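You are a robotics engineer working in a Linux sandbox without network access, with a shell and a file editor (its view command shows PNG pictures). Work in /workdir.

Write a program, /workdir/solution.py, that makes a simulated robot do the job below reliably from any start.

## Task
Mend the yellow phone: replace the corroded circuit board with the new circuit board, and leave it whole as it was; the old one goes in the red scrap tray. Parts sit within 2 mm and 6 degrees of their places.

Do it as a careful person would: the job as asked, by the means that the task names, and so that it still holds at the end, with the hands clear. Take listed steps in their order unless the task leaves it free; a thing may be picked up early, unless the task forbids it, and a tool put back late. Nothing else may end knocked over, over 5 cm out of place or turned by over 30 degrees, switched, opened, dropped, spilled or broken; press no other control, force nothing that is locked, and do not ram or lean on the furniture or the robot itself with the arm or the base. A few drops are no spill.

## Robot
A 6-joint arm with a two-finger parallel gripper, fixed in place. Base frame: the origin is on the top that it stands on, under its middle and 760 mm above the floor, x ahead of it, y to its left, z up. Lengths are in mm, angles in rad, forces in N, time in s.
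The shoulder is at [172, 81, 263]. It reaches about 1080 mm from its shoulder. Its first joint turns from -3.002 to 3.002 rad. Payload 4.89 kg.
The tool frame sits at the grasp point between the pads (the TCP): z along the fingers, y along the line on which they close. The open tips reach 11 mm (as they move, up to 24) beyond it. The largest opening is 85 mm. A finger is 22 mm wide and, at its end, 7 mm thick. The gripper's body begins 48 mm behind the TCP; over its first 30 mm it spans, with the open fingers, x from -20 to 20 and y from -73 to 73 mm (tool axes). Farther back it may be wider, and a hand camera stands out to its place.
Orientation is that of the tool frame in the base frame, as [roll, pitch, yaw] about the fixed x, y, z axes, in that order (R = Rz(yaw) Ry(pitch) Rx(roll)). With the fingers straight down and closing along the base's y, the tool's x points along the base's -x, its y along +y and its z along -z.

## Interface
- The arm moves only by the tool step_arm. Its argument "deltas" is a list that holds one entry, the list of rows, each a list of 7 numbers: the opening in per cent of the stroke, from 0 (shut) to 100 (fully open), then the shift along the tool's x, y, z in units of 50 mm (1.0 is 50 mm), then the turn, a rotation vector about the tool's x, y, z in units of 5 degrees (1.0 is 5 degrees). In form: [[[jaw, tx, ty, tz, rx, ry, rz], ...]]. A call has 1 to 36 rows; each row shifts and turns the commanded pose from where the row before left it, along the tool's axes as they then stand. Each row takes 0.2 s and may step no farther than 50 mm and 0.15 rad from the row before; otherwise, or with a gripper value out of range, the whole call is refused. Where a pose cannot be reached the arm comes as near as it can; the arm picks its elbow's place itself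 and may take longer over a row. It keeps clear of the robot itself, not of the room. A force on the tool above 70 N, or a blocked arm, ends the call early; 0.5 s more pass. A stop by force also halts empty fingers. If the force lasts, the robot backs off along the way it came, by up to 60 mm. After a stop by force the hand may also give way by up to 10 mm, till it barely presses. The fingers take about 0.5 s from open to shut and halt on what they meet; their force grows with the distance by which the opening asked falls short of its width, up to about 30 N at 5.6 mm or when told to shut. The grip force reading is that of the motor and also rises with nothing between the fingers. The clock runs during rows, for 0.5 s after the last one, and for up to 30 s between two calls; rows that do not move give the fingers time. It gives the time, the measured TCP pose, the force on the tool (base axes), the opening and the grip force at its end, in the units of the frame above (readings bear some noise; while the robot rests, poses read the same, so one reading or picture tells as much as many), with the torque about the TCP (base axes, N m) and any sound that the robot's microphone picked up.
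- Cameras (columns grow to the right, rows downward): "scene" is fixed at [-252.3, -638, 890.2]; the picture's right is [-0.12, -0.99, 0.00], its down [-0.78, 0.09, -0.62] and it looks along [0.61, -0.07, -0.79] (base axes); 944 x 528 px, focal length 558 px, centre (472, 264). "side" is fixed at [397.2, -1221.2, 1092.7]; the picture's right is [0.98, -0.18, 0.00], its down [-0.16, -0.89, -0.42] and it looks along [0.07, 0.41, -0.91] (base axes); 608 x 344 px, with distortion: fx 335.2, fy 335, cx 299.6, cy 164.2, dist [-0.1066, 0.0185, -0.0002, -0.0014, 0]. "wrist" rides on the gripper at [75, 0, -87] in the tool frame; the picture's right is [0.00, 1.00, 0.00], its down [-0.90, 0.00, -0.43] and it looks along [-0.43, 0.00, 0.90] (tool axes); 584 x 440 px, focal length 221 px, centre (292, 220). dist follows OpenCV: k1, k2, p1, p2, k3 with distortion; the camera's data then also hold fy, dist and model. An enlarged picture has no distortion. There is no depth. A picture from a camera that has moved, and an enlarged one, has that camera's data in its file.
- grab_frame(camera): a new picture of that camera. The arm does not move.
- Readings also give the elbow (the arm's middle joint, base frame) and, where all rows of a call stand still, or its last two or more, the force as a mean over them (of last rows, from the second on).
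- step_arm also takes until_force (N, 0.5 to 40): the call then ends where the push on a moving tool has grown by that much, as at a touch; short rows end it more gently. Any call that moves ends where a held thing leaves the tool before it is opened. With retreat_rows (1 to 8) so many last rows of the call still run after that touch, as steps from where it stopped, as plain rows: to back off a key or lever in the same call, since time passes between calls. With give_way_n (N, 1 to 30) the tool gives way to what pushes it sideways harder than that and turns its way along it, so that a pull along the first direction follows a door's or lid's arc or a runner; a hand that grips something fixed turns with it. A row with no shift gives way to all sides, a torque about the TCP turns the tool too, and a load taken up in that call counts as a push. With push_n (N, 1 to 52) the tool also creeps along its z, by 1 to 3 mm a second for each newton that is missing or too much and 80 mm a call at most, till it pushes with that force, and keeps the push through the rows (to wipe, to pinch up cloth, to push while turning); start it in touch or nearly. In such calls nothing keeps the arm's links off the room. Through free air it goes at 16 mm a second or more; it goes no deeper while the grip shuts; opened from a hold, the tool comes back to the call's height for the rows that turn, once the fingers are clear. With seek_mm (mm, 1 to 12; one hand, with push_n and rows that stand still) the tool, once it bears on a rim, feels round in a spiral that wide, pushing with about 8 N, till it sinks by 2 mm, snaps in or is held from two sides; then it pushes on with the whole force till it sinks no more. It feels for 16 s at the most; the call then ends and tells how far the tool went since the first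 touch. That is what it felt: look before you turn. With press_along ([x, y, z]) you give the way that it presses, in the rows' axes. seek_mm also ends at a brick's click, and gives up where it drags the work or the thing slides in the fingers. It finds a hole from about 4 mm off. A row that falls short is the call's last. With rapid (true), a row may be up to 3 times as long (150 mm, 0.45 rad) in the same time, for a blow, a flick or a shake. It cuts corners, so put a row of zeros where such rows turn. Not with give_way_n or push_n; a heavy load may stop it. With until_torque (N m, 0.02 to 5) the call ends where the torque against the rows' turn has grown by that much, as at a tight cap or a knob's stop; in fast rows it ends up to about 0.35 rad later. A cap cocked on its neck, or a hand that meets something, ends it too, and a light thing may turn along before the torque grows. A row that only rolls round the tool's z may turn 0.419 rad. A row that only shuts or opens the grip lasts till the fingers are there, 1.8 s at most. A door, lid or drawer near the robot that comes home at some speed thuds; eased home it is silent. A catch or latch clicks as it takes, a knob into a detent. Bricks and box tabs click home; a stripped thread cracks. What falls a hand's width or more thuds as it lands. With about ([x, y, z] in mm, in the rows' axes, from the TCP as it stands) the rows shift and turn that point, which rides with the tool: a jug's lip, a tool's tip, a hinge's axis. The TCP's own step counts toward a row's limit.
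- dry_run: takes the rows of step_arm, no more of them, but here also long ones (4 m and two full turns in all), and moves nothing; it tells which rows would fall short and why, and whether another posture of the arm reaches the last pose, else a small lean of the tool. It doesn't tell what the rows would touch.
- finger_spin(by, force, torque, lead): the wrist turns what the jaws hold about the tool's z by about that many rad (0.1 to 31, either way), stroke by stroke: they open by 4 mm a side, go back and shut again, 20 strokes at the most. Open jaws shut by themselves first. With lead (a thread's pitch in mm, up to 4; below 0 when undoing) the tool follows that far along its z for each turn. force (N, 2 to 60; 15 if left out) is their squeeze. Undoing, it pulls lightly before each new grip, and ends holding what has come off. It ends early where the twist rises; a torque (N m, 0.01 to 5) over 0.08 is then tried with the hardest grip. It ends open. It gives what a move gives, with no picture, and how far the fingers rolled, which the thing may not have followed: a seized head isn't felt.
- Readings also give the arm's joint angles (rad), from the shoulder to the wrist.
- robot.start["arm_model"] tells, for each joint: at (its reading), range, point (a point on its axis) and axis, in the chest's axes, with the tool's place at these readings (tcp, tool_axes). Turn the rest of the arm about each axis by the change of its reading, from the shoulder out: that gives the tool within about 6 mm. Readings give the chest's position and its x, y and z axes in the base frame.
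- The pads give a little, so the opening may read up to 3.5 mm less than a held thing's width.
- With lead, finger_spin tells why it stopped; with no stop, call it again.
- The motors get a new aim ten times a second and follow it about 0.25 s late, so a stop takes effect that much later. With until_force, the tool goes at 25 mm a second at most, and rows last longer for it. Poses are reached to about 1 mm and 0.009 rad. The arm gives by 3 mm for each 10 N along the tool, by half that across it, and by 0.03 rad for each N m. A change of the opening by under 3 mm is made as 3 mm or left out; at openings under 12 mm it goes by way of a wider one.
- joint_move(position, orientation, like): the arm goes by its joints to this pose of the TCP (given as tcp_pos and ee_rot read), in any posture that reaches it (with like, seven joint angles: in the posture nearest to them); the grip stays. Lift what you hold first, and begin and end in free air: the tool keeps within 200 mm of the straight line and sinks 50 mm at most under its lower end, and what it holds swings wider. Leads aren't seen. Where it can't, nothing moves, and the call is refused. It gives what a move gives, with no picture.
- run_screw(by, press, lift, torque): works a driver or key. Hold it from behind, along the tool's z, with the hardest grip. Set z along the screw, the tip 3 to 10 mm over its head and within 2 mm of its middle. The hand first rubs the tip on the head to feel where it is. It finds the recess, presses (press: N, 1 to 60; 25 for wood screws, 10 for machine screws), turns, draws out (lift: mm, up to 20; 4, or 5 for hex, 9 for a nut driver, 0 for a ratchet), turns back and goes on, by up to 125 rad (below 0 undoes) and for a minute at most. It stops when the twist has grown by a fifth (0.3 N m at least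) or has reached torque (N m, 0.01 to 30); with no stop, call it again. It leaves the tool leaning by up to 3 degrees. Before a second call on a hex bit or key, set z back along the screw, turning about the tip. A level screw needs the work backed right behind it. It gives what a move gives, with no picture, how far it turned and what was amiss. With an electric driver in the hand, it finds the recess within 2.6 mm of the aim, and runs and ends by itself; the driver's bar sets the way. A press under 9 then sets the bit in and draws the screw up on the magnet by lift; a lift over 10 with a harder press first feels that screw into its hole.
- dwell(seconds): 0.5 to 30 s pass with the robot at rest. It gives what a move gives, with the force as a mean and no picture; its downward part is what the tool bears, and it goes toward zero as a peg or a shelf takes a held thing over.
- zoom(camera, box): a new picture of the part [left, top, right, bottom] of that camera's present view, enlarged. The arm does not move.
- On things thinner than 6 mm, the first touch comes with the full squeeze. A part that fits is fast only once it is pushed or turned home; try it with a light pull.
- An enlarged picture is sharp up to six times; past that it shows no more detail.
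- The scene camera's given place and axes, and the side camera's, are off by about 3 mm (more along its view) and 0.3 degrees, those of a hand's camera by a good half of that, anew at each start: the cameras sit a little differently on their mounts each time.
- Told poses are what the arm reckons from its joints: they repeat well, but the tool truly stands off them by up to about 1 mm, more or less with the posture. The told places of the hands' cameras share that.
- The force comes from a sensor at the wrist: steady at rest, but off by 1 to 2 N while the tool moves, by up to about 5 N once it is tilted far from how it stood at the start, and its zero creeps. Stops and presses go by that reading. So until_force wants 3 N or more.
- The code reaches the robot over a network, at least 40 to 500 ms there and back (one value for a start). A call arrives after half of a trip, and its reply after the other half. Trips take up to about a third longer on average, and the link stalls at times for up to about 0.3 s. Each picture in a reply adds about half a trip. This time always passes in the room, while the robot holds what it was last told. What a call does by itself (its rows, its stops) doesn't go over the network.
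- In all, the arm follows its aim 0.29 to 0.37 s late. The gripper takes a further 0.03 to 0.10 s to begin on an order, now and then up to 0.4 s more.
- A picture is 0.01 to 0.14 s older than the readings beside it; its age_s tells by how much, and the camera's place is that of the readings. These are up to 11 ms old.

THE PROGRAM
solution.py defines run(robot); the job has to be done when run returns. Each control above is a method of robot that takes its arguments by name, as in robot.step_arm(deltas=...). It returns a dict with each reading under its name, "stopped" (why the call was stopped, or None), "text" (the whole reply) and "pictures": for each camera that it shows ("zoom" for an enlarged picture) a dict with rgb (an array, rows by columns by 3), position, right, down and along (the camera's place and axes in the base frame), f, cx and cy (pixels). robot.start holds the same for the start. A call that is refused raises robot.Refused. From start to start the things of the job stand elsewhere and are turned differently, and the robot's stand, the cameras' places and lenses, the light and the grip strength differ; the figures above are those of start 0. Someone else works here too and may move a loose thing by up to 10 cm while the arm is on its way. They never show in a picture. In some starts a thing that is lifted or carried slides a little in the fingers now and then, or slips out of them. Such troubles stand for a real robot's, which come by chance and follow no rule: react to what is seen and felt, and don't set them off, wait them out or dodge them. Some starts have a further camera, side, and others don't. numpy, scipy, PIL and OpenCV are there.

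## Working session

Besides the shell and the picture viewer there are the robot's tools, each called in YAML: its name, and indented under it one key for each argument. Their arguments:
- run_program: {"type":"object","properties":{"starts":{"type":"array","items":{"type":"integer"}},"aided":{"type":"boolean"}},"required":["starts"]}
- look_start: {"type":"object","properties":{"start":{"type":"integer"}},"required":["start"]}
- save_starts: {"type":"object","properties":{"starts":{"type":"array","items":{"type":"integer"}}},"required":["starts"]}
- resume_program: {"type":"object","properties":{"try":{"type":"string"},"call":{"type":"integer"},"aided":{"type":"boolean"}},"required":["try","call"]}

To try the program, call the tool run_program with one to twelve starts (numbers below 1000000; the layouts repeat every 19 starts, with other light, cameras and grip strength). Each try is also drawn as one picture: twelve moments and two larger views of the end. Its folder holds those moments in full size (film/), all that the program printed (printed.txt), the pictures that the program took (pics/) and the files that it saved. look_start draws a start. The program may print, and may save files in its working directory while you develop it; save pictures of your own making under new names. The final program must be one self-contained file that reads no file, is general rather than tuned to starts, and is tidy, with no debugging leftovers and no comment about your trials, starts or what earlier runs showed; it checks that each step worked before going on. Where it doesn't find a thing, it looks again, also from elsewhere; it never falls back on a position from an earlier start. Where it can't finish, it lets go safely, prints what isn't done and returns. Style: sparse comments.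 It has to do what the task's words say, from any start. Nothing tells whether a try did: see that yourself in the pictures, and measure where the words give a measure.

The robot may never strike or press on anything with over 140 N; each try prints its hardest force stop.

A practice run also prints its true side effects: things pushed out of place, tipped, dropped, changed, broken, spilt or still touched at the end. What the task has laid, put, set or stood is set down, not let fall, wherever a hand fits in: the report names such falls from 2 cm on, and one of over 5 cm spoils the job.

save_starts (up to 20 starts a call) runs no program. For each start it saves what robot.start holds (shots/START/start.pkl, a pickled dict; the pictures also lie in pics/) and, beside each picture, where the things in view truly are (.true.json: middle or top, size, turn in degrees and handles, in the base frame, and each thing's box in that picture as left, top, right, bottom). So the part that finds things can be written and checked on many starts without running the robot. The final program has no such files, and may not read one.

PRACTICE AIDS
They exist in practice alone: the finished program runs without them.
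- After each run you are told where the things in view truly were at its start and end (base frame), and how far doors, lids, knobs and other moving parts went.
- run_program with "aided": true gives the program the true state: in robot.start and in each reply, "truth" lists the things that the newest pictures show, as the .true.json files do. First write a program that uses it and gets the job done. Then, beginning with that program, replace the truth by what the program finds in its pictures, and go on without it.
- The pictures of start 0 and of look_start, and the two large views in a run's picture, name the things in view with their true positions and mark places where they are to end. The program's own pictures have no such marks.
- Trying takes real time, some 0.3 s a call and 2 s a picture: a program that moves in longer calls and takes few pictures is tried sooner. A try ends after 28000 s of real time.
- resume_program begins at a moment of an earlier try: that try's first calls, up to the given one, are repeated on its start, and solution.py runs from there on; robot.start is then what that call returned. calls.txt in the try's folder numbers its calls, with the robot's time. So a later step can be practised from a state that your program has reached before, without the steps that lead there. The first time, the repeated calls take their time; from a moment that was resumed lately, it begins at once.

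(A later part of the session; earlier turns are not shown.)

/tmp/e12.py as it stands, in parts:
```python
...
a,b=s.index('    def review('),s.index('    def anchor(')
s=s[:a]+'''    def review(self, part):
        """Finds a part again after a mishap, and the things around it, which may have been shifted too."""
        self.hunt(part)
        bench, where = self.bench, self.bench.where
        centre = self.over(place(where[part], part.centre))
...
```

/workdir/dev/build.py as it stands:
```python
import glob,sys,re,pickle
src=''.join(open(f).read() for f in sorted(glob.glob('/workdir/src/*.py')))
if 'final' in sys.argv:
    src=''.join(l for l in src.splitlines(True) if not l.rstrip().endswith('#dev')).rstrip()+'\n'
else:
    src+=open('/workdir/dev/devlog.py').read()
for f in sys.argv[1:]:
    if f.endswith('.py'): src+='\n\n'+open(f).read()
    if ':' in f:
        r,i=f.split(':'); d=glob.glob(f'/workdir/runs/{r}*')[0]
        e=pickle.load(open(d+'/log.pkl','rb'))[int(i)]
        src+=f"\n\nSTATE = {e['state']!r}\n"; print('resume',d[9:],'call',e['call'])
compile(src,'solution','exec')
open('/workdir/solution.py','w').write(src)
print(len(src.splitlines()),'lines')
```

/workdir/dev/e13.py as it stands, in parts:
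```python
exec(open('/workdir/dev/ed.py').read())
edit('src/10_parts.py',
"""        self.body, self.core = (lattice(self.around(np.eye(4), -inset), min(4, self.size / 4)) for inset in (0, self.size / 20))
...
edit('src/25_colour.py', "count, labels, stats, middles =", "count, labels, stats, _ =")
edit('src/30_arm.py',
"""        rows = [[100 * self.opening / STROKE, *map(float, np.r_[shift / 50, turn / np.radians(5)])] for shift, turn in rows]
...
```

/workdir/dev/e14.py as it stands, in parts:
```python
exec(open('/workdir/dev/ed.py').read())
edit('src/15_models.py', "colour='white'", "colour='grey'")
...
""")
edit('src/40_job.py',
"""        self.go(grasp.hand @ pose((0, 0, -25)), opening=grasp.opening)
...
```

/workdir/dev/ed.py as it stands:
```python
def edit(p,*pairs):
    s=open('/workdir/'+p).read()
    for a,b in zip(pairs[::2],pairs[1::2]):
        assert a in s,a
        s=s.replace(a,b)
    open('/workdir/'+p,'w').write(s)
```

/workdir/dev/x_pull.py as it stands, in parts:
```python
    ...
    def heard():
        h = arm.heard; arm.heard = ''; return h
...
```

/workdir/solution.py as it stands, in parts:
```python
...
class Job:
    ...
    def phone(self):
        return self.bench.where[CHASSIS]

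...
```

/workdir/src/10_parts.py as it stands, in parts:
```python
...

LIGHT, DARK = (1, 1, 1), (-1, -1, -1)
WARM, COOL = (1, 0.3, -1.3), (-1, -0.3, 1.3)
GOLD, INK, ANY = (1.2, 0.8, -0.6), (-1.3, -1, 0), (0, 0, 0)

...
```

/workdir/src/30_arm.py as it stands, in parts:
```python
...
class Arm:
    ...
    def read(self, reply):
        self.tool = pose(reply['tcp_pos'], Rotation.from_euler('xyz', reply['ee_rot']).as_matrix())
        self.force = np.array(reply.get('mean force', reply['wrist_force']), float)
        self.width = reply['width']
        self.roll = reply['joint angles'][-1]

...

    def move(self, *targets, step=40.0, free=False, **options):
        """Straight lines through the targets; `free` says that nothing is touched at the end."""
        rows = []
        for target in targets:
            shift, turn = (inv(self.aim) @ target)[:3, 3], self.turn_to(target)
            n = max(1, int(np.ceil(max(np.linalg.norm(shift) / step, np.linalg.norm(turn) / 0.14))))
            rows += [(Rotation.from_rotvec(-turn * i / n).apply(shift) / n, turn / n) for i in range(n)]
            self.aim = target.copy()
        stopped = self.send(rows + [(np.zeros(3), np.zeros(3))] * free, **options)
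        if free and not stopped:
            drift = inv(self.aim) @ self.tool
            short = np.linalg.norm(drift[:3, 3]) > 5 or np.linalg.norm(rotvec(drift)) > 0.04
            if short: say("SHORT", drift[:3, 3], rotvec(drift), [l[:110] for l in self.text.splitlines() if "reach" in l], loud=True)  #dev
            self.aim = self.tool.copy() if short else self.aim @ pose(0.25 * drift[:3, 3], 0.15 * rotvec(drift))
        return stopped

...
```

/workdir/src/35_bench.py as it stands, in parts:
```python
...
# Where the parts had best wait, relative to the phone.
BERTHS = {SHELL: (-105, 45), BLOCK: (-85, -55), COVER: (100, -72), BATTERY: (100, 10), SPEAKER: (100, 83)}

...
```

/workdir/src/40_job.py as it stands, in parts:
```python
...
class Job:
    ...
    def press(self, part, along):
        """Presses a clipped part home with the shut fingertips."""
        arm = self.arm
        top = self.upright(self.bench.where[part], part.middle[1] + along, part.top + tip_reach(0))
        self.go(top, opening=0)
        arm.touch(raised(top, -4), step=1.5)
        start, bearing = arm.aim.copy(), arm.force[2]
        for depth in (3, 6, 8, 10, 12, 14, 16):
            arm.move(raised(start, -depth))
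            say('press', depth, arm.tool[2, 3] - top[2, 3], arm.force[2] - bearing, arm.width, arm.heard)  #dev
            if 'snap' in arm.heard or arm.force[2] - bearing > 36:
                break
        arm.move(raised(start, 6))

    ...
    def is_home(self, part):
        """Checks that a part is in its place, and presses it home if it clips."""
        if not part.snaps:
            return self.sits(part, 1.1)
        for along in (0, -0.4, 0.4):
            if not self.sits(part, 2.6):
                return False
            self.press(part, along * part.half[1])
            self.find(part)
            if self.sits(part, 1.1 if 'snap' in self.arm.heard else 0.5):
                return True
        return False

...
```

```bash
cd /workdir; cat > dev/e15.py <<'EOF'
exec(open('/workdir/dev/ed.py').read())
edit('src/30_arm.py',
"""    def move(self, *targets""",
"""    def snapped(self):
        \"\"\"Whether a clip was heard to take, and not to let go since.\"\"\"
        return self.heard.rfind('snap') > self.heard.rfind('pop')

    def move(self, *targets""")
edit('src/40_job.py',
"if 'snap' in arm.heard or arm.force", "if arm.snapped() or arm.force",
"1.1 if 'snap' in self.arm.heard else 0.5", "1.1 if self.arm.snapped() else 0.5")
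EOF
python dev/e15.py; for d in runs/0*; do f=$d/printed.txt; [ -f $f ] || continue; grep -q INJECT $f && continue; grep -A2 SLIP $f | grep -E 'SLIP|FOUND|Stopped' | head -4 | tr '\n' '|' | sed "s#^#$(basename $d) #;s#\$#\n#"; done | cut -c1-210
```

```text
015_start8 56 SLIP battery|
022_start16 281 SLIP battery|298 SLIP battery|
022_start17 92 SLIP camera cover|125 SLIP camera block|
028_start13 95 SLIP camera cover|
028_start22 126 SLIP corroded board|
036_start23 153 SLIP corroded board|159 FOUND corroded board [55. -1. 22.] [ 1. 10.  1.]|
036_start24 186 SLIP new board|192 FOUND new board [-3.  0. 46.] [ 0. -0.  0.]|226 SLIP new board|232 FOUND new board [-60.  -0.  23.] [ 0.  0. -0.]|
041_start38 198 SLIP new board|205 FOUND new board [-0. -0. 46.] [-0. -0.  5.]|
041_start43 114 SLIP camera block|136 FOUND block on its lens [-86. -55.  14.] [ 1. -0.  0.]|192 FOUND block on its lens [-85. -62.  14.] [ 2. -0. -0.]|
043_start51 309 SLIP battery|315 FOUND battery [97. 10. 14.] [-1. -1. -0.]|
043_start52 126 SLIP camera block|132 FOUND camera block [-85. -55.  12.] [ 1.  2. -1.]|
043_start60 140 SLIP camera block|146 FOUND block on its lens [-73. -54.  15.] [ 2.  0. -1.]|192 FOUND block on its side [-85. -55.  21.] [  2.  -3. -90.]|
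```

```bash
cd /workdir; sed -i 's/BLOCK: (-85, -55)/BLOCK: (-100, -60)/' src/35_bench.py; python dev/build.py final; grep -nE 'say\(|note\(|trace\(|watch\(|set_ref|dump\(|#dev|open\(|pickle|truth|traceback|self\.text' solution.py; grep -n '#' solution.py; python - <<'EOF'
import ast,re
src=open('/workdir/solution.py').read(); t=ast.parse(src)
words=re.findall(r'[A-Za-z_]\w*',src)
from collections import Counter
c=Counter(words)
names=set()
for n in ast.walk(t):
    if isinstance(n,(ast.FunctionDef,ast.ClassDef)): names.add(n.name)
    if isinstance(n,ast.Name) and isinstance(n.ctx,ast.Store): names.add(n.id)
    if isinstance(n,ast.Attribute) and isinstance(n.ctx,ast.Store): names.add(n.attr)
    if isinstance(n,ast.alias): names.add(n.name)
print('used once:',[n for n in names if c[n]==1])
for f in ast.walk(t):
    if isinstance(f,ast.FunctionDef):
        st={n.id for n in ast.walk(f) if isinstance(n,ast.Name) and isinstance(n.ctx,ast.Store)}|{a.arg for a in f.args.args}
        ld={n.id for n in ast.walk(f) if isinstance(n,ast.Name) and isinstance(n.ctx,ast.Load)}
        if st-ld-{'_','self'}: print(f.name,st-ld-{'_','self'})
print(max(len(l) for l in src.splitlines()))
EOF
tail -32 solution.py
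```

```text
1572 lines
88:# ---------------------------------------------------------------- the parts
250:# ---------------------------------------------------------------- seeing
519:# ---------------------------------------------------------------- moving
656:# ---------------------------------------------------------------- planning
662:# Where the parts had best wait, relative to the phone.
803:    # The block is small enough to be gripped at any angle, if only to get it into the open.
920:# ---------------------------------------------------------------- the job
979:    # finding things
1181:    # handling things
1392:                    # Open fingers wedge between the tray's walls and would lift it.
1410:                # The rim stops the fingers early when they hold a board; the pins guide it the rest of the way.
1439:    # the steps
used once: ['jolt', 'COOL', 'numpy']
slide {'jolt'}
set_down {'attempt'}
park {'attempt'}
repeat {'attempt'}
mend {'attempt'}
120
        for part in STACK[:0:-1]:
            self.put_aside(part)
        self.scrap()
        for attempt in range(24):
            self.install(STACK[len(self.inside)])
            if self.inside == STACK:
                return self.scrap()
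        raise Trouble(f'the {STACK[len(self.inside)].name} would not go in')

    def undone(self):
        steps = [] if self.scrapped else ['put the corroded board in the tray']
        return steps + [f'fit the {part.name}' for part in STACK if part not in self.inside]

    def leave(self):
        """Sets down what is still held and lifts the hand clear."""
        if self.held:
            try:
                self.park(self.held)
            except Exception:
                self.arm.touch(raised(self.arm.aim, -90), step=3)
                self.release(4)
        self.arm.lift(80)


def run(robot):
    job = Job(robot)
    try:
        job.mend()
        print('The phone is mended.')
    except Exception as trouble:
        print(f'Stopped: {trouble}. Not done:', '; '.join(job.undone()))
    job.leave()
```

```bash
cd /workdir; python - <<'EOF'
exec(open('/workdir/dev/ed.py').read())
edit('src/10_parts.py',
"""LIGHT, DARK = (1, 1, 1), (-1, -1, -1)
WARM, COOL = (1, 0.3, -1.3), (-1, -0.3, 1.3)
""",
"""LIGHT, DARK, WARM = (1, 1, 1), (-1, -1, -1), (1, 0.3, -1.3)
""")
edit('src/35_bench.py', "# Where the parts had best wait, relative to the phone.", "# Preferred waiting places, relative to the phone.")
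EOF
python dev/build.py final; cp solution.py final_v1.py; md5sum solution.py
```

```text
1571 lines
f530a26969df5aaa908f81cfb306a9b1  solution.py
```

run_program:
  starts: [61,62,63,64,65,66,67,68,69,70,71,72]

```text
start 61: the program ran to its end; ended at 337 s after 249 calls; force stops 0; side effects: none; picture: runs/044_start61/film.png
truly, at the start (base frame, mm): new circuit board middle [425.0, -20.0, 17.0], turned 180.0 degrees; phone shell middle [630.0, -20.0, 43.0], turned 180.0 degrees; red scrap tray top [830.0, -20.0, 12.0], turned 180.0 degrees
truly, at the end (base frame, mm): new circuit board middle [630.0, -20.0, 40.0], turned 180.0 degrees; phone shell middle [630.0, -20.0, 43.0], turned -180.0 degrees; corroded circuit board middle [831.0, -20.0, 14.0], turned -180.0 degrees; red scrap tray top [831.0, -20.0, 12.0], turned 180.0 degrees; scrap tray middle [831.0, -20.0, 19.0], turned 180.0 degrees; phone holder middle [630.0, -20.0, 26.0], turned -180.0 degrees; blue repair mat middle [630.0, -10.0, 8.0], turned 180.0 degrees; opening strip middle [869.0, -330.0, 12.0], turned -175.0 degrees; phone leaflet middle [1143.0, -114.0, 133.0], turned -172.0 degrees; speaker module middle [1027.0, -262.0, 18.0], turned 180.0 degrees; tweezer leg middle [917.0, -339.0, 16.0], turned to -0.0 degrees (shut 0.0, open 3.0); tweezers middle [918.0, -348.0, 12.0], turned 164.0 degrees; pointed spudger middle [897.0, -380.0, 15.0], turned -171.0 degrees; opened phone middle [1027.0, -325.0, 16.0], turned 180.0 degrees; dust brush middle [888.0, -402.0, 15.0], turned -172.0 degrees; bit wallet middle [698.0, -395.0, 18.0], turned 177.0 degrees
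truly, parts that move: wallet flap turns from 178 (shut) to 0 (open) degrees: 0 at the start, 0 to 0 on the way, 0 at the end; tweezer leg turns from 0 (shut) to 3 (open) degrees: -0 at the start, -0 to -0 on the way, -0 at the end; temperature dial turns from 0 (shut) to 120 (open) degrees: 0 at the start, 0 to 0 on the way, 0 at the end; warming plate switch turns from -12 (shut) to 12 (open) degrees: -12 at the start, -12 to -12 on the way, -12 at the end
The phone is mended.

start 62: the program ran to its end; ended at 436 s after 319 calls; force stops 0; side effects: none; picture: runs/044_start62/film.png
truly, at the start (base frame, mm): new circuit board middle [357.0, -385.0, 17.0], turned 135.0 degrees; phone shell middle [502.0, -530.0, 43.0], turned 135.0 degrees; red scrap tray top [643.0, -672.0, 12.0], turned 135.0 degrees; screw dish middle [184.0, -417.0, 7.0], turned 135.0 degrees; temperature dial middle [42.0, -414.0, 30.0], turned to 0.0 degrees (shut 0.0, open 120.0); phone holder middle [502.0, -530.0, 26.0], turned 135.0 degrees; blue repair mat middle [509.0, -523.0, 8.0], turned 135.0 degrees; warming plate middle [-28.0, -509.0, 35.0], turned 137.0 degrees
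truly, at the end (base frame, mm): new circuit board middle [502.0, -530.0, 40.0], turned 135.0 degrees; phone shell middle [502.0, -530.0, 43.0], turned 135.0 degrees; corroded circuit board middle [644.0, -672.0, 14.0], turned 135.0 degrees; red scrap tray top [644.0, -672.0, 12.0], turned 135.0 degrees; scrap tray middle [644.0, -672.0, 19.0], turned 135.0 degrees; phone holder middle [502.0, -530.0, 26.0], turned 135.0 degrees; blue repair mat middle [509.0, -523.0, 8.0], turned 135.0 degrees; opening strip middle [452.0, -918.0, 12.0], turned 140.0 degrees; speaker module middle [613.0, -982.0, 18.0], turned 135.0 degrees; phone leaflet middle [842.0, -925.0, 133.0], turned 141.0 degrees; tweezer leg middle [480.0, -959.0, 16.0], turned to -0.0 degrees (shut 0.0, open 3.0); tweezers middle [474.0, -966.0, 12.0], turned 119.0 degrees; pointed spudger middle [436.0, -974.0, 15.0], turned 144.0 degrees; opened phone middle [568.0, -1027.0, 16.0], turned 135.0 degrees; dust brush middle [415.0, -983.0, 15.0], turned 143.0 degrees; bit wallet middle [285.0, -844.0, 18.0], turned 132.0 degrees
truly, parts that move: temperature dial turns from 0 (shut) to 120 (open) degrees: 0 at the start, 0 to 0 on the way, 0 at the end; wallet flap turns from 178 (shut) to 0 (open) degrees: 0 at the start, 0 to 0 on the way, 0 at the end; tweezer leg turns from 0 (shut) to 3 (open) degrees: -0 at the start, -0 to -0 on the way, -0 at the end
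The phone is mended.

start 63: the program ran to its end; ended at 346 s after 249 calls; force stops 0; side effects: none; picture: runs/044_start63/film.png
truly, at the start (base frame, mm): new circuit board middle [425.0, -20.0, 17.0], turned 180.0 degrees; phone shell middle [630.0, -20.0, 43.0], turned 180.0 degrees; red scrap tray top [830.0, -20.0, 12.0], turned 180.0 degrees
truly, at the end (base frame, mm): new circuit board middle [630.0, -20.0, 40.0], turned 180.0 degrees; phone shell middle [630.0, -20.0, 43.0], turned 180.0 degrees; corroded circuit board middle [829.0, -20.0, 14.0], turned 179.0 degrees; red scrap tray top [829.0, -20.0, 12.0], turned 180.0 degrees; scrap tray middle [829.0, -20.0, 19.0], turned 180.0 degrees; phone holder middle [630.0, -20.0, 26.0], turned 180.0 degrees; blue repair mat middle [630.0, -10.0, 8.0], turned 180.0 degrees; opening strip middle [869.0, -330.0, 12.0], turned -175.0 degrees; speaker module middle [1027.0, -262.0, 18.0], turned 180.0 degrees; tweezer leg middle [917.0, -339.0, 16.0], turned to -0.0 degrees (shut 0.0, open 3.0); tweezers middle [918.0, -348.0, 12.0], turned 164.0 degrees; phone leaflet middle [1161.0, -58.0, 133.0], turned 175.0 degrees; pointed spudger middle [897.0, -380.0, 15.0], turned -171.0 degrees; opened phone middle [1027.0, -325.0, 16.0], turned 180.0 degrees; dust brush middle [888.0, -402.0, 15.0], turned -172.0 degrees; bit wallet middle [698.0, -395.0, 18.0], turned 177.0 degrees
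truly, parts that move: wallet flap turns from 178 (shut) to 0 (open) degrees: 0 at the start, 0 to 0 on the way, 0 at the end; tweezer leg turns from 0 (shut) to 3 (open) degrees: -0 at the start, -0 to -0 on the way, -0 at the end; temperature dial turns from 0 (shut) to 120 (open) degrees: 0 at the start, 0 to 0 on the way, 0 at the end
The phone is mended.

start 64: the program ran to its end; ended at 369 s after 249 calls; force stops 0; side effects: none; picture: runs/044_start64/film.png
truly, at the start (base frame, mm): new circuit board middle [375.0, -20.0, 17.0], turned 180.0 degrees; phone shell middle [580.0, -20.0, 43.0], turned 180.0 degrees; red scrap tray top [780.0, -20.0, 12.0], turned 180.0 degrees
truly, at the end (base frame, mm): new circuit board middle [580.0, -20.0, 40.0], turned 180.0 degrees; phone shell middle [580.0, -20.0, 43.0], turned -180.0 degrees; corroded circuit board middle [780.0, -20.0, 14.0], turned 180.0 degrees; red scrap tray top [780.0, -20.0, 12.0], turned 180.0 degrees; scrap tray middle [780.0, -20.0, 19.0], turned 180.0 degrees; phone holder middle [580.0, -20.0, 26.0], turned -180.0 degrees; blue repair mat middle [580.0, -10.0, 8.0], turned 180.0 degrees; opening strip middle [819.0, -330.0, 12.0], turned -175.0 degrees; speaker module middle [977.0, -262.0, 18.0], turned 180.0 degrees; tweezer leg middle [867.0, -339.0, 16.0], turned to -0.0 degrees (shut 0.0, open 3.0); tweezers middle [868.0, -348.0, 12.0], turned 164.0 degrees; phone leaflet middle [1110.0, -107.0, 133.0], turned -175.0 degrees; pointed spudger middle [847.0, -380.0, 15.0], turned -171.0 degrees; opened phone middle [977.0, -325.0, 16.0], turned 180.0 degrees; flat bit middle [623.0, -364.0, 16.0], turned 177.0 degrees; dust brush middle [838.0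, -402.0, 15.0], turned -172.0 degrees
truly, parts that move: wallet flap turns from 178 (shut) to 0 (open) degrees: 0 at the start, 0 to 0 on the way, 0 at the end; tweezer leg turns from 0 (shut) to 3 (open) degrees: -0 at the start, -0 to -0 on the way, -0 at the end; temperature dial turns from 0 (shut) to 120 (open) degrees: 0 at the start, 0 to 0 on the way, 0 at the end
The phone is mended.

start 65: the program ran to its end; ended at 342 s after 251 calls; force stops 0; side effects: none; picture: runs/044_start65/film.png
truly, at the start (base frame, mm): new circuit board middle [425.0, -20.0, 17.0], turned 180.0 degrees; phone shell middle [630.0, -20.0, 43.0], turned 180.0 degrees; red scrap tray top [830.0, -20.0, 12.0], turned 180.0 degrees; phone holder middle [630.0, -20.0, 26.0], turned 180.0 degrees; blue repair mat middle [630.0, -10.0, 8.0], turned 180.0 degrees; screw dish middle [325.0, -165.0, 7.0], turned 180.0 degrees; scrap tray middle [830.0, -20.0, 19.0], turned 180.0 degrees
truly, at the end (base frame, mm): new circuit board middle [629.0, -21.0, 40.0], turned 180.0 degrees; phone shell middle [630.0, -20.0, 43.0], turned 180.0 degrees; corroded circuit board middle [829.0, -19.0, 14.0], turned 180.0 degrees; red scrap tray top [829.0, -20.0, 12.0], turned 180.0 degrees; scrap tray middle [829.0, -20.0, 19.0], turned 180.0 degrees; phone holder middle [630.0, -20.0, 26.0], turned 180.0 degrees; blue repair mat middle [630.0, -10.0, 8.0], turned 180.0 degrees; opening strip middle [869.0, -330.0, 12.0], turned -175.0 degrees; speaker module middle [1027.0, -262.0, 18.0], turned 180.0 degrees; tweezer leg middle [917.0, -339.0, 16.0], turned to -0.0 degrees (shut 0.0, open 3.0); tweezers middle [918.0, -348.0, 12.0], turned 164.0 degrees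; phone leaflet middle [1165.0, -101.0, 133.0], turned 179.0 degrees; pointed spudger middle [897.0, -380.0, 15.0], turned -171.0 degrees; opened phone middle [1027.0, -325.0, 16.0], turned 180.0 degrees; dust brush middle [888.0, -402.0, 15.0], turned -172.0 degrees; bit wallet middle [698.0, -395.0, 18.0], turned 177.0 degrees
truly, parts that move: wallet flap turns from 178 (shut) to 0 (open) degrees: 0 at the start, 0 to 0 on the way, 0 at the end; tweezer leg turns from 0 (shut) to 3 (open) degrees: -0 at the start, -0 to -0 on the way, -0 at the end; temperature dial turns from 0 (shut) to 120 (open) degrees: 0 at the start, 0 to 0 on the way, 0 at the end
The phone is mended.

start 66: the program ran to its end; ended at 302 s after 249 calls; force stops 0; side effects: none; picture: runs/044_start66/film.png
truly, at the start (base frame, mm): new circuit board middle [322.0, -350.0, 17.0], turned 135.0 degrees; phone shell middle [467.0, -495.0, 43.0], turned 135.0 degrees; red scrap tray top [608.0, -636.0, 12.0], turned 135.0 degrees; warming plate middle [-64.0, -474.0, 35.0], turned 137.0 degrees; temperature dial middle [6.0, -378.0, 30.0], turned to 0.0 degrees (shut 0.0, open 120.0); warming plate switch middle [-26.0, -359.0, 31.0], turned to -12.0 degrees (shut -12.0, open 12.0); screw dish middle [148.0, -382.0, 7.0], turned 135.0 degrees; battery clip middle [-151.0, -304.0, 53.0], turned to -0.0 degrees (shut 0.0, open 100.0); battery charger middle [-127.0, -283.0, 27.0], turned 132.0 degrees; wallet flap middle [181.0, -731.0, 13.0], turned to 0.0 degrees (shut 178.0, open 0.0); charger switch middle [-92.0, -211.0, 23.0], turned to -12.0 degrees (shut -12.0, open 12.0)
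truly, at the end (base frame, mm): new circuit board middle [467.0, -495.0, 40.0], turned 135.0 degrees; phone shell middle [467.0, -495.0, 43.0], turned 135.0 degrees; corroded circuit board middle [608.0, -637.0, 14.0], turned 135.0 degrees; red scrap tray top [608.0, -636.0, 12.0], turned 135.0 degrees; scrap tray middle [608.0, -636.0, 19.0], turned 135.0 degrees; phone holder middle [467.0, -495.0, 26.0], turned 135.0 degrees; blue repair mat middle [474.0, -488.0, 8.0], turned 135.0 degrees; opening strip middle [417.0, -883.0, 12.0], turned 140.0 degrees; speaker module middle [577.0, -947.0, 18.0], turned 135.0 degrees; tweezer leg middle [445.0, -924.0, 16.0], turned to -0.0 degrees (shut 0.0, open 3.0); tweezers middle [438.0, -930.0, 12.0], turned 119.0 degrees; phone leaflet middle [804.0, -905.0, 133.0], turned 134.0 degrees; pointed spudger middle [401.0, -938.0, 15.0], turned 144.0 degrees; opened phone middle [533.0, -991.0, 16.0], turned 135.0 degrees; dust brush middle [380.0, -948.0, 15.0], turned 143.0 degrees; bit wallet middle [250.0, -808.0, 18.0], turned 132.0 degrees
truly, parts that move: temperature dial turns from 0 (shut) to 120 (open) degrees: 0 at the start, 0 to 0 on the way, 0 at the end; warming plate switch turns from -12 (shut) to 12 (open) degrees: -12 at the start, -12 to -12 on the way, -12 at the end; battery clip turns from 0 (shut) to 100 (open) degrees: -0 at the start, -0 to -0 on the way, -0 at the end; wallet flap turns from 178 (shut) to 0 (open) degrees: 0 at the start, 0 to 0 on the way, 0 at the end; charger switch turns from -12 (shut) to 12 (open) degrees: -12 at the start, -12 to -12 on the way, -12 at the end; tweezer leg turns from 0 (shut) to 3 (open) degrees: -0 at the start, -0 to -0 on the way, -0 at the end
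The phone is mended.

start 67: the program ran to its end; ended at 310 s after 249 calls; force stops 0; side effects: none; picture: runs/044_start67/film.png
truly, at the start (base frame, mm): new circuit board middle [425.0, -20.0, 17.0], turned 180.0 degrees; phone shell middle [630.0, -20.0, 43.0], turned 180.0 degrees; red scrap tray top [830.0, -20.0, 12.0], turned 180.0 degrees; phone holder middle [630.0, -20.0, 26.0], turned 180.0 degrees; blue repair mat middle [630.0, -10.0, 8.0], turned 180.0 degrees
truly, at the end (base frame, mm): new circuit board middle [630.0, -20.0, 40.0], turned -180.0 degrees; phone shell middle [630.0, -20.0, 43.0], turned -180.0 degrees; corroded circuit board middle [830.0, -19.0, 14.0], turned -180.0 degrees; red scrap tray top [830.0, -20.0, 12.0], turned 180.0 degrees; scrap tray middle [830.0, -20.0, 19.0], turned 180.0 degrees; phone holder middle [630.0, -20.0, 26.0], turned -180.0 degrees; blue repair mat middle [630.0, -10.0, 8.0], turned -180.0 degrees; phone leaflet middle [1132.0, -101.0, 133.0], turned 177.0 degrees; opening strip middle [869.0, -329.0, 12.0], turned -175.0 degrees; speaker module middle [1028.0, -261.0, 18.0], turned -180.0 degrees; tweezer leg middle [918.0, -339.0, 16.0], turned to -0.0 degrees (shut 0.0, open 3.0); tweezers middle [918.0, -348.0, 12.0], turned 164.0 degrees; cross bit middle [741.0, -368.0, 16.0], turned 177.0 degrees; star bit middle [734.0, -368.0, 16.0], turned 177.0 degrees; pointed spudger middle [897.0, -380.0, 15.0], turned -171.0 degrees; opened phone middle [1028.0, -324.0, 16.0], turned -180.0 degrees
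truly, parts that move: wallet flap turns from 178 (shut) to 0 (open) degrees: 0 at the start, 0 to 0 on the way, 0 at the end; temperature dial turns from 0 (shut) to 120 (open) degrees: 0 at the start, 0 to 0 on the way, 0 at the end; tweezer leg turns from 0 (shut) to 3 (open) degrees: -0 at the start, -0 to -0 on the way, -0 at the end
The phone is mended.

start 68: the program ran to its end; ended at 325 s after 249 calls; force stops 0; side effects: none; picture: runs/044_start68/film.png
truly, at the start (base frame, mm): new circuit board middle [425.0, -20.0, 17.0], turned 180.0 degrees; phone shell middle [630.0, -20.0, 43.0], turned 180.0 degrees; red scrap tray top [830.0, -20.0, 12.0], turned 180.0 degrees; wallet flap middle [595.0, -389.0, 13.0], turned to 0.0 degrees (shut 178.0, open 0.0); screw dish middle [325.0, -165.0, 7.0], turned 180.0 degrees; warming plate middle [240.0, -380.0, 35.0], turned -178.0 degrees; temperature dial middle [222.0, -263.0, 30.0], turned to 0.0 degrees (shut 0.0, open 120.0); flat bit middle [673.0, -363.0, 16.0], turned 177.0 degrees; star bit middle [681.0, -363.0, 16.0], turned 177.0 degrees; warming plate switch middle [185.0, -272.0, 31.0], turned to -12.0 degrees (shut -12.0, open 12.0); flat bit middle [696.0, -364.0, 16.0], turned 177.0 degrees; bit wallet middle [698.0, -395.0, 18.0], turned 177.0 degrees; star bit middle [734.0, -368.0, 16.0], turned 177.0 degrees; phone middle [617.0, -548.0, 24.0], turned 178.0 degrees; flat bit middle [748.0, -370.0, 16.0], turned 177.0 degrees; phone holder middle [630.0, -20.0, 26.0], turned 180.0 degrees
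truly, at the end (base frame, mm): new circuit board middle [630.0, -20.0, 40.0], turned 180.0 degrees; phone shell middle [630.0, -20.0, 43.0], turned 180.0 degrees; corroded circuit board middle [829.0, -19.0, 14.0], turned -180.0 degrees; red scrap tray top [829.0, -20.0, 12.0], turned -180.0 degrees; scrap tray middle [829.0, -20.0, 19.0], turned -180.0 degrees; phone holder middle [630.0, -20.0, 26.0], turned 180.0 degrees; blue repair mat middle [630.0, -10.0, 8.0], turned 180.0 degrees; opening strip middle [869.0, -329.0, 12.0], turned -175.0 degrees; phone leaflet middle [1143.0, -88.0, 133.0], turned 170.0 degrees; speaker module middle [1028.0, -261.0, 18.0], turned -180.0 degrees; tweezer leg middle [918.0, -339.0, 16.0], turned to -0.0 degrees (shut 0.0, open 3.0); tweezers middle [918.0, -348.0, 12.0], turned 164.0 degrees; flat bit middle [770.0, -370.0, 16.0], turned 177.0 degrees; star bit middle [755.0, -369.0, 16.0], turned 177.0 degrees; flat bit middle [748.0, -370.0, 16.0], turned 177.0 degrees; star bit middle [734.0, -368.0, 16.0], turned 177.0 degrees
truly, parts that move: wallet flap turns from 178 (shut) to 0 (open) degrees: 0 at the start, 0 to 0 on the way, 0 at the end; temperature dial turns from 0 (shut) to 120 (open) degrees: 0 at the start, 0 to 0 on the way, 0 at the end; warming plate switch turns from -12 (shut) to 12 (open) degrees: -12 at the start, -12 to -12 on the way, -12 at the end; tweezer leg turns from 0 (shut) to 3 (open) degrees: -0 at the start, -0 to -0 on the way, -0 at the end
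The phone is mended.

start 69: the program ran to its end; ended at 372 s after 278 calls; force stops 0; side effects: none; picture: runs/044_start69/film.png
truly, at the start (base frame, mm): new circuit board middle [425.0, -20.0, 17.0], turned 180.0 degrees; phone shell middle [630.0, -20.0, 43.0], turned 180.0 degrees; red scrap tray top [830.0, -20.0, 12.0], turned 180.0 degrees; wallet flap middle [595.0, -389.0, 13.0], turned to 0.0 degrees (shut 178.0, open 0.0); warming plate middle [240.0, -380.0, 35.0], turned -178.0 degrees; temperature dial middle [222.0, -263.0, 30.0], turned to 0.0 degrees (shut 0.0, open 120.0); phone middle [617.0, -548.0, 24.0], turned 178.0 degrees; phone middle [618.0, -552.0, 16.0], turned 178.0 degrees; screw dish middle [325.0, -165.0, 7.0], turned 180.0 degrees; bit wallet middle [698.0, -395.0, 18.0], turned 177.0 degrees; phone middle [716.0, -566.0, 25.0], turned -180.0 degrees; phone middle [714.0, -564.0, 16.0], turned -177.0 degrees
truly, at the end (base frame, mm): new circuit board middle [630.0, -20.0, 40.0], turned 180.0 degrees; phone shell middle [630.0, -20.0, 43.0], turned -180.0 degrees; corroded circuit board middle [829.0, -19.0, 14.0], turned -180.0 degrees; red scrap tray top [830.0, -20.0, 12.0], turned 180.0 degrees; scrap tray middle [830.0, -20.0, 19.0], turned 180.0 degrees; phone holder middle [630.0, -20.0, 26.0], turned -180.0 degrees; blue repair mat middle [630.0, -10.0, 8.0], turned -180.0 degrees; phone leaflet middle [1123.0, -126.0, 133.0], turned 175.0 degrees; opening strip middle [869.0, -329.0, 12.0], turned -175.0 degrees; speaker module middle [1028.0, -261.0, 18.0], turned -180.0 degrees; tweezer leg middle [918.0, -339.0, 16.0], turned to -0.0 degrees (shut 0.0, open 3.0); tweezers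 middle [918.0, -348.0, 12.0], turned 164.0 degrees; pointed spudger middle [897.0, -380.0, 15.0], turned -171.0 degrees; opened phone middle [1028.0, -324.0, 16.0], turned -180.0 degrees; dust brush middle [889.0, -402.0, 15.0], turned -172.0 degrees; bit wallet middle [698.0, -395.0, 18.0], turned 177.0 degrees
truly, parts that move: wallet flap turns from 178 (shut) to 0 (open) degrees: 0 at the start, 0 to 0 on the way, 0 at the end; temperature dial turns from 0 (shut) to 120 (open) degrees: 0 at the start, 0 to 0 on the way, 0 at the end; tweezer leg turns from 0 (shut) to 3 (open) degrees: -0 at the start, -0 to -0 on the way, -0 at the end
The phone is mended.

start 70: the program ran to its end; ended at 396 s after 294 calls; force stops 0; side effects: none; picture: runs/044_start70/film.png
truly, at the start (base frame, mm): new circuit board middle [425.0, -20.0, 17.0], turned 180.0 degrees; phone shell middle [630.0, -20.0, 43.0], turned 180.0 degrees; red scrap tray top [830.0, -20.0, 12.0], turned 180.0 degrees; screw dish middle [325.0, -165.0, 7.0], turned 180.0 degrees; temperature dial middle [222.0, -263.0, 30.0], turned to 0.0 degrees (shut 0.0, open 120.0); warming plate middle [240.0, -380.0, 35.0], turned -178.0 degrees; warming plate switch middle [185.0, -272.0, 31.0], turned to -12.0 degrees (shut -12.0, open 12.0); wallet flap middle [595.0, -389.0, 13.0], turned to 0.0 degrees (shut 178.0, open 0.0); bit wallet middle [698.0, -395.0, 18.0], turned 177.0 degrees; battery clip middle [58.0, -322.0, 53.0], turned to -0.0 degrees (shut 0.0, open 100.0); phone middle [617.0, -548.0, 24.0], turned 178.0 degrees; phone holder middle [630.0, -20.0, 26.0], turned 180.0 degrees; battery charger middle [60.0, -290.0, 27.0], turned 177.0 degrees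; phone middle [618.0, -552.0, 16.0], turned 178.0 degrees
truly, at the end (base frame, mm): new circuit board middle [630.0, -20.0, 40.0], turned 180.0 degrees; phone shell middle [630.0, -20.0, 43.0], turned 180.0 degrees; corroded circuit board middle [829.0, -20.0, 14.0], turned 180.0 degrees; red scrap tray top [829.0, -20.0, 12.0], turned -180.0 degrees; scrap tray middle [829.0, -20.0, 19.0], turned -180.0 degrees; phone holder middle [630.0, -20.0, 26.0], turned 180.0 degrees; blue repair mat middle [630.0, -10.0, 8.0], turned -180.0 degrees; opening strip middle [869.0, -329.0, 12.0], turned -175.0 degrees; speaker module middle [1028.0, -261.0, 18.0], turned -180.0 degrees; tweezer leg middle [918.0, -339.0, 16.0], turned to -0.0 degrees (shut 0.0, open 3.0); tweezers middle [918.0, -348.0, 12.0], turned 164.0 degrees; phone leaflet middle [1168.0, -74.0, 133.0], turned -172.0 degrees; pointed spudger middle [897.0, -380.0, 15.0], turned -171.0 degrees; opened phone middle [1028.0, -324.0, 16.0], turned -180.0 degrees; dust brush middle [889.0, -402.0, 15.0], turned -172.0 degrees; bit wallet middle [698.0, -395.0, 18.0], turned 177.0 degrees
truly, parts that move: temperature dial turns from 0 (shut) to 120 (open) degrees: 0 at the start, 0 to 0 on the way, 0 at the end; warming plate switch turns from -12 (shut) to 12 (open) degrees: -12 at the start, -12 to -12 on the way, -12 at the end; wallet flap turns from 178 (shut) to 0 (open) degrees: 0 at the start, 0 to 0 on the way, 0 at the end; battery clip turns from 0 (shut) to 100 (open) degrees: -0 at the start, -0 to -0 on the way, -0 at the end; tweezer leg turns from 0 (shut) to 3 (open) degrees: -0 at the start, -0 to -0 on the way, -0 at the end
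The phone is mended.

start 71: the program ran to its end; ended at 393 s after 249 calls; force stops 0; side effects: none; picture: runs/044_start71/film.png
truly, at the start (base frame, mm): new circuit board middle [244.0, 216.0, 17.0], turned -135.0 degrees; phone shell middle [389.0, 361.0, 43.0], turned -135.0 degrees; red scrap tray top [530.0, 502.0, 12.0], turned -135.0 degrees; phone holder middle [389.0, 361.0, 26.0], turned -135.0 degrees; blue repair mat middle [382.0, 368.0, 8.0], turned -135.0 degrees; scrap tray middle [530.0, 502.0, 19.0], turned -135.0 degrees
truly, at the end (base frame, mm): new circuit board middle [389.0, 360.0, 40.0], turned -135.0 degrees; phone shell middle [389.0, 360.0, 43.0], turned -135.0 degrees; corroded circuit board middle [530.0, 502.0, 14.0], turned -135.0 degrees; red scrap tray top [530.0, 502.0, 12.0], turned -135.0 degrees; scrap tray middle [530.0, 502.0, 19.0], turned -135.0 degrees; phone holder middle [389.0, 360.0, 26.0], turned -135.0 degrees; blue repair mat middle [382.0, 368.0, 8.0], turned -135.0 degrees; phone leaflet middle [779.0, 679.0, 133.0], turned -126.0 degrees; opening strip middle [777.0, 311.0, 12.0], turned -130.0 degrees; speaker module middle [840.0, 471.0, 18.0], turned -135.0 degrees; tweezer leg middle [818.0, 339.0, 16.0], turned to -0.0 degrees (shut 0.0, open 3.0); tweezers middle [824.0, 332.0, 12.0], turned -151.0 degrees; pointed spudger middle [832.0, 295.0, 15.0], turned -126.0 degrees; opened phone middle [885.0, 427.0, 16.0], turned -135.0 degrees; dust brush middle [842.0, 274.0, 15.0], turned -127.0 degrees; bit wallet middle [702.0, 144.0, 18.0], turned -138.0 degrees
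truly, parts that move: wallet flap turns from 178 (shut) to 0 (open) degrees: 0 at the start, 0 to 0 on the way, 0 at the end; tweezer leg turns from 0 (shut) to 3 (open) degrees: -0 at the start, -0 to -0 on the way, -0 at the end; temperature dial turns from 0 (shut) to 120 (open) degrees: 0 at the start, 0 to 0 on the way, 0 at the end; warming plate switch turns from -12 (shut) to 12 (open) degrees: -12 at the start, -12 to -12 on the way, -12 at the end
The phone is mended.

start 72: the program ran to its end; ended at 318 s after 249 calls; force stops 0; side effects: none; picture: runs/044_start72/film.png
truly, at the start (base frame, mm): new circuit board middle [425.0, -20.0, 17.0], turned 180.0 degrees; phone shell middle [630.0, -20.0, 43.0], turned 180.0 degrees; red scrap tray top [830.0, -20.0, 12.0], turned 180.0 degrees; warming plate middle [240.0, -380.0, 35.0], turned -178.0 degrees; temperature dial middle [222.0, -263.0, 30.0], turned to 0.0 degrees (shut 0.0, open 120.0); warming plate switch middle [185.0, -272.0, 31.0], turned to -12.0 degrees (shut -12.0, open 12.0); screw dish middle [325.0, -165.0, 7.0], turned 180.0 degrees; wallet flap middle [595.0, -389.0, 13.0], turned to 0.0 degrees (shut 178.0, open 0.0); battery clip middle [58.0, -322.0, 53.0], turned to -0.0 degrees (shut 0.0, open 100.0); battery charger middle [60.0, -290.0, 27.0], turned 177.0 degrees; phone middle [617.0, -548.0, 24.0], turned 178.0 degrees; bit wallet middle [698.0, -395.0, 18.0], turned 177.0 degrees; phone middle [618.0, -552.0, 16.0], turned 178.0 degrees
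truly, at the end (base frame, mm): phone shell middle [630.0, -20.0, 43.0], turned -180.0 degrees; corroded circuit board middle [830.0, -21.0, 14.0], turned 180.0 degrees; red scrap tray top [830.0, -20.0, 12.0], turned 180.0 degrees; scrap tray middle [830.0, -20.0, 19.0], turned 180.0 degrees; phone holder middle [630.0, -20.0, 26.0], turned -180.0 degrees; blue repair mat middle [630.0, -10.0, 8.0], turned -180.0 degrees; opening strip middle [869.0, -329.0, 12.0], turned -175.0 degrees; phone leaflet middle [1144.0, -86.0, 133.0], turned 174.0 degrees; speaker module middle [1028.0, -261.0, 18.0], turned -180.0 degrees; tweezer leg middle [918.0, -339.0, 16.0], turned to -0.0 degrees (shut 0.0, open 3.0); tweezers middle [918.0, -348.0, 12.0], turned 164.0 degrees; pointed spudger middle [897.0, -380.0, 15.0], turned -171.0 degrees; opened phone middle [1028.0, -324.0, 16.0], turned -180.0 degrees; dust brush middle [889.0, -402.0, 15.0], turned -172.0 degrees; bit wallet middle [698.0, -395.0, 18.0], turned 177.0 degrees; board cover middle [1028.0, -368.0, 18.0], turned -180.0 degrees
truly, parts that move: temperature dial turns from 0 (shut) to 120 (open) degrees: 0 at the start, 0 to 0 on the way, 0 at the end; warming plate switch turns from -12 (shut) to 12 (open) degrees: -12 at the start, -12 to -12 on the way, -12 at the end; wallet flap turns from 178 (shut) to 0 (open) degrees: 0 at the start, 0 to 0 on the way, 0 at the end; battery clip turns from 0 (shut) to 100 (open) degrees: -0 at the start, -0 to -0 on the way, -0 at the end; tweezer leg turns from 0 (shut) to 3 (open) degrees: -0 at the start, -0 to -0 on the way, -0 at the end
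The phone is mended.
```

```bash
cd /workdir; head -5 runs/044_start62/calls.txt | cut -c1-260; ls runs/044_start72/pics | tail -8; for s in 61 62 63 64 65 66 67 68 69 70 71 72; do echo "$s: $(grep -ciE 'left the tool' runs/044_start$s/calls.txt) left, $(grep -ci 'thud' runs/044_start$s/calls.txt) thud, $(ls runs/044_start$s/pics/*.png | wc -l) pics"; done
```

```text
1 4.2 s step_arm
2 4.4 s zoom
3 7.1 s step_arm
4 7.3 s zoom
5 10.8 s step_arm
269_zoom.json
269_zoom.png
280_zoom.json
280_zoom.png
282_zoom.json
282_zoom.png
284_zoom.json
284_zoom.png
61: 0 left, 0 thud, 51 pics
62: 0 left, 0 thud, 69 pics
63: 0 left, 0 thud, 51 pics
64: 0 left, 0 thud, 51 pics
65: 0 left, 0 thud, 51 pics
66: 0 left, 0 thud, 51 pics
67: 0 left, 0 thud, 51 pics
68: 0 left, 0 thud, 51 pics
69: 0 left, 0 thud, 59 pics
70: 0 left, 0 thud, 64 pics
71: 0 left, 0 thud, 51 pics
72: 0 left, 0 thud, 51 pics
```

View /workdir/runs/044_start72/film.png

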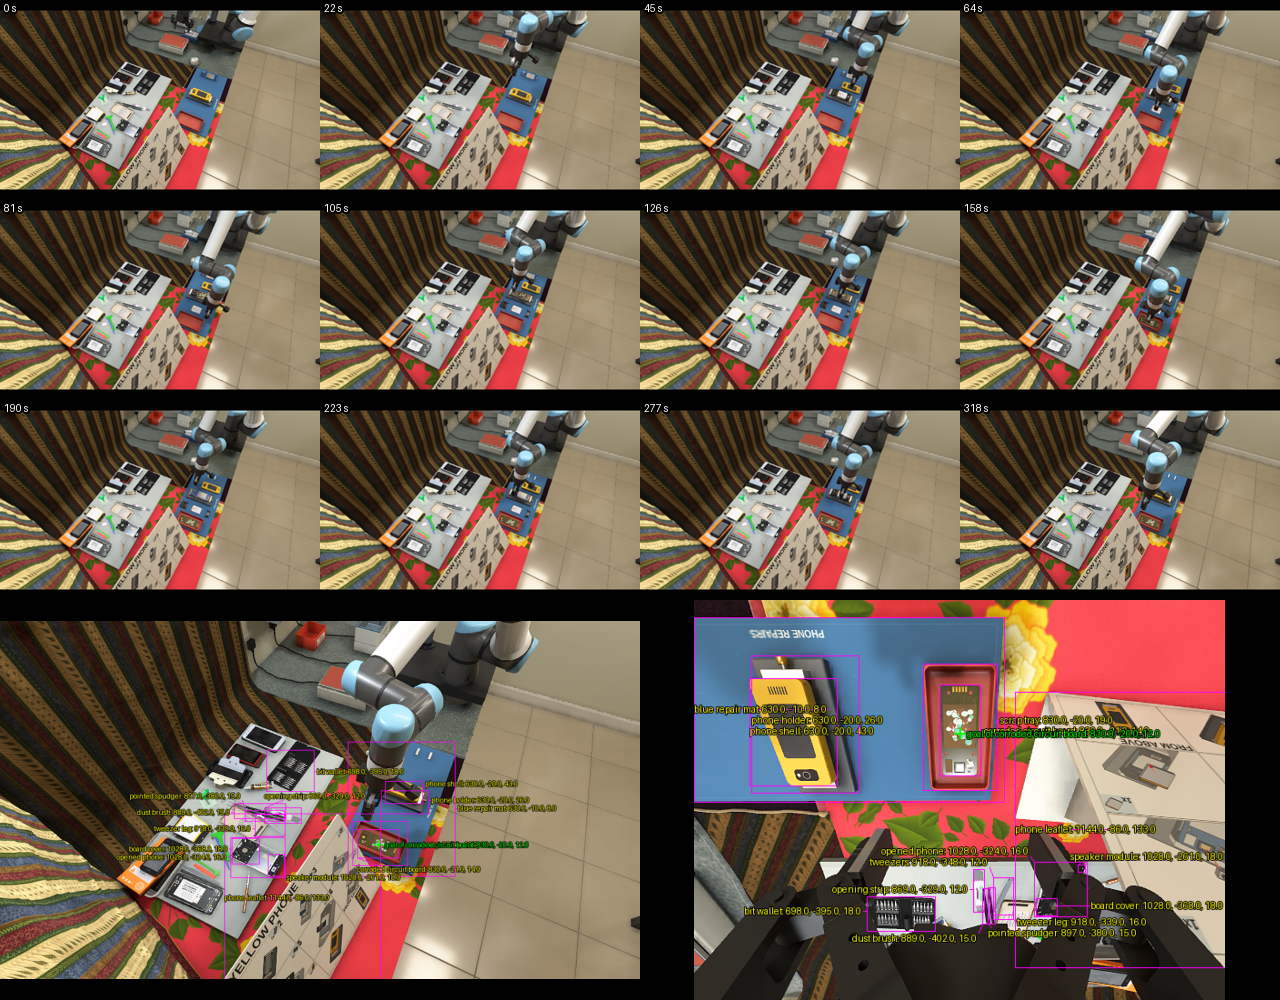

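```bash
cd /workdir; cat > dev/sheet.py <<'EOF'
import glob,sys,cv2,numpy as np
def sheet(items,cols,out,w=292,h=220):
    M=np.zeros((h*((len(items)+cols-1)//cols),w*cols,3),np.uint8)
    for k,(f,t) in enumerate(items):
        im=cv2.resize(cv2.imread(f),(w,h),interpolation=cv2.INTER_AREA); cv2.putText(im,t,(3,14),0,.5,(0,255,255),1)
        M[k//cols*h:k//cols*h+h,k%cols*w:k%cols*w+w]=im
    cv2.imwrite(out,M)
pics=lambda r: sorted(glob.glob(f'/workdir/runs/{r}/pics/*_zoom.png'))
EOF
python - <<'EOF'
exec(open('/workdir/dev/sheet.py').read())
it=[]
for s in range(61,73):
    p=pics(f'044_start{s}'); it+=[(p[-21],f'{s} -21'),(p[-7],f'{s} -7')]
sheet(it,6,'/tmp/a.png')
for s in (62,69,70):
    p=pics(f'044_start{s}'); sheet([(f,f.split('/')[-1][:3]) for f in p[6:]],10,f'/tmp/s{s}.png',190,143)
EOF
```

```text
(no output)
```

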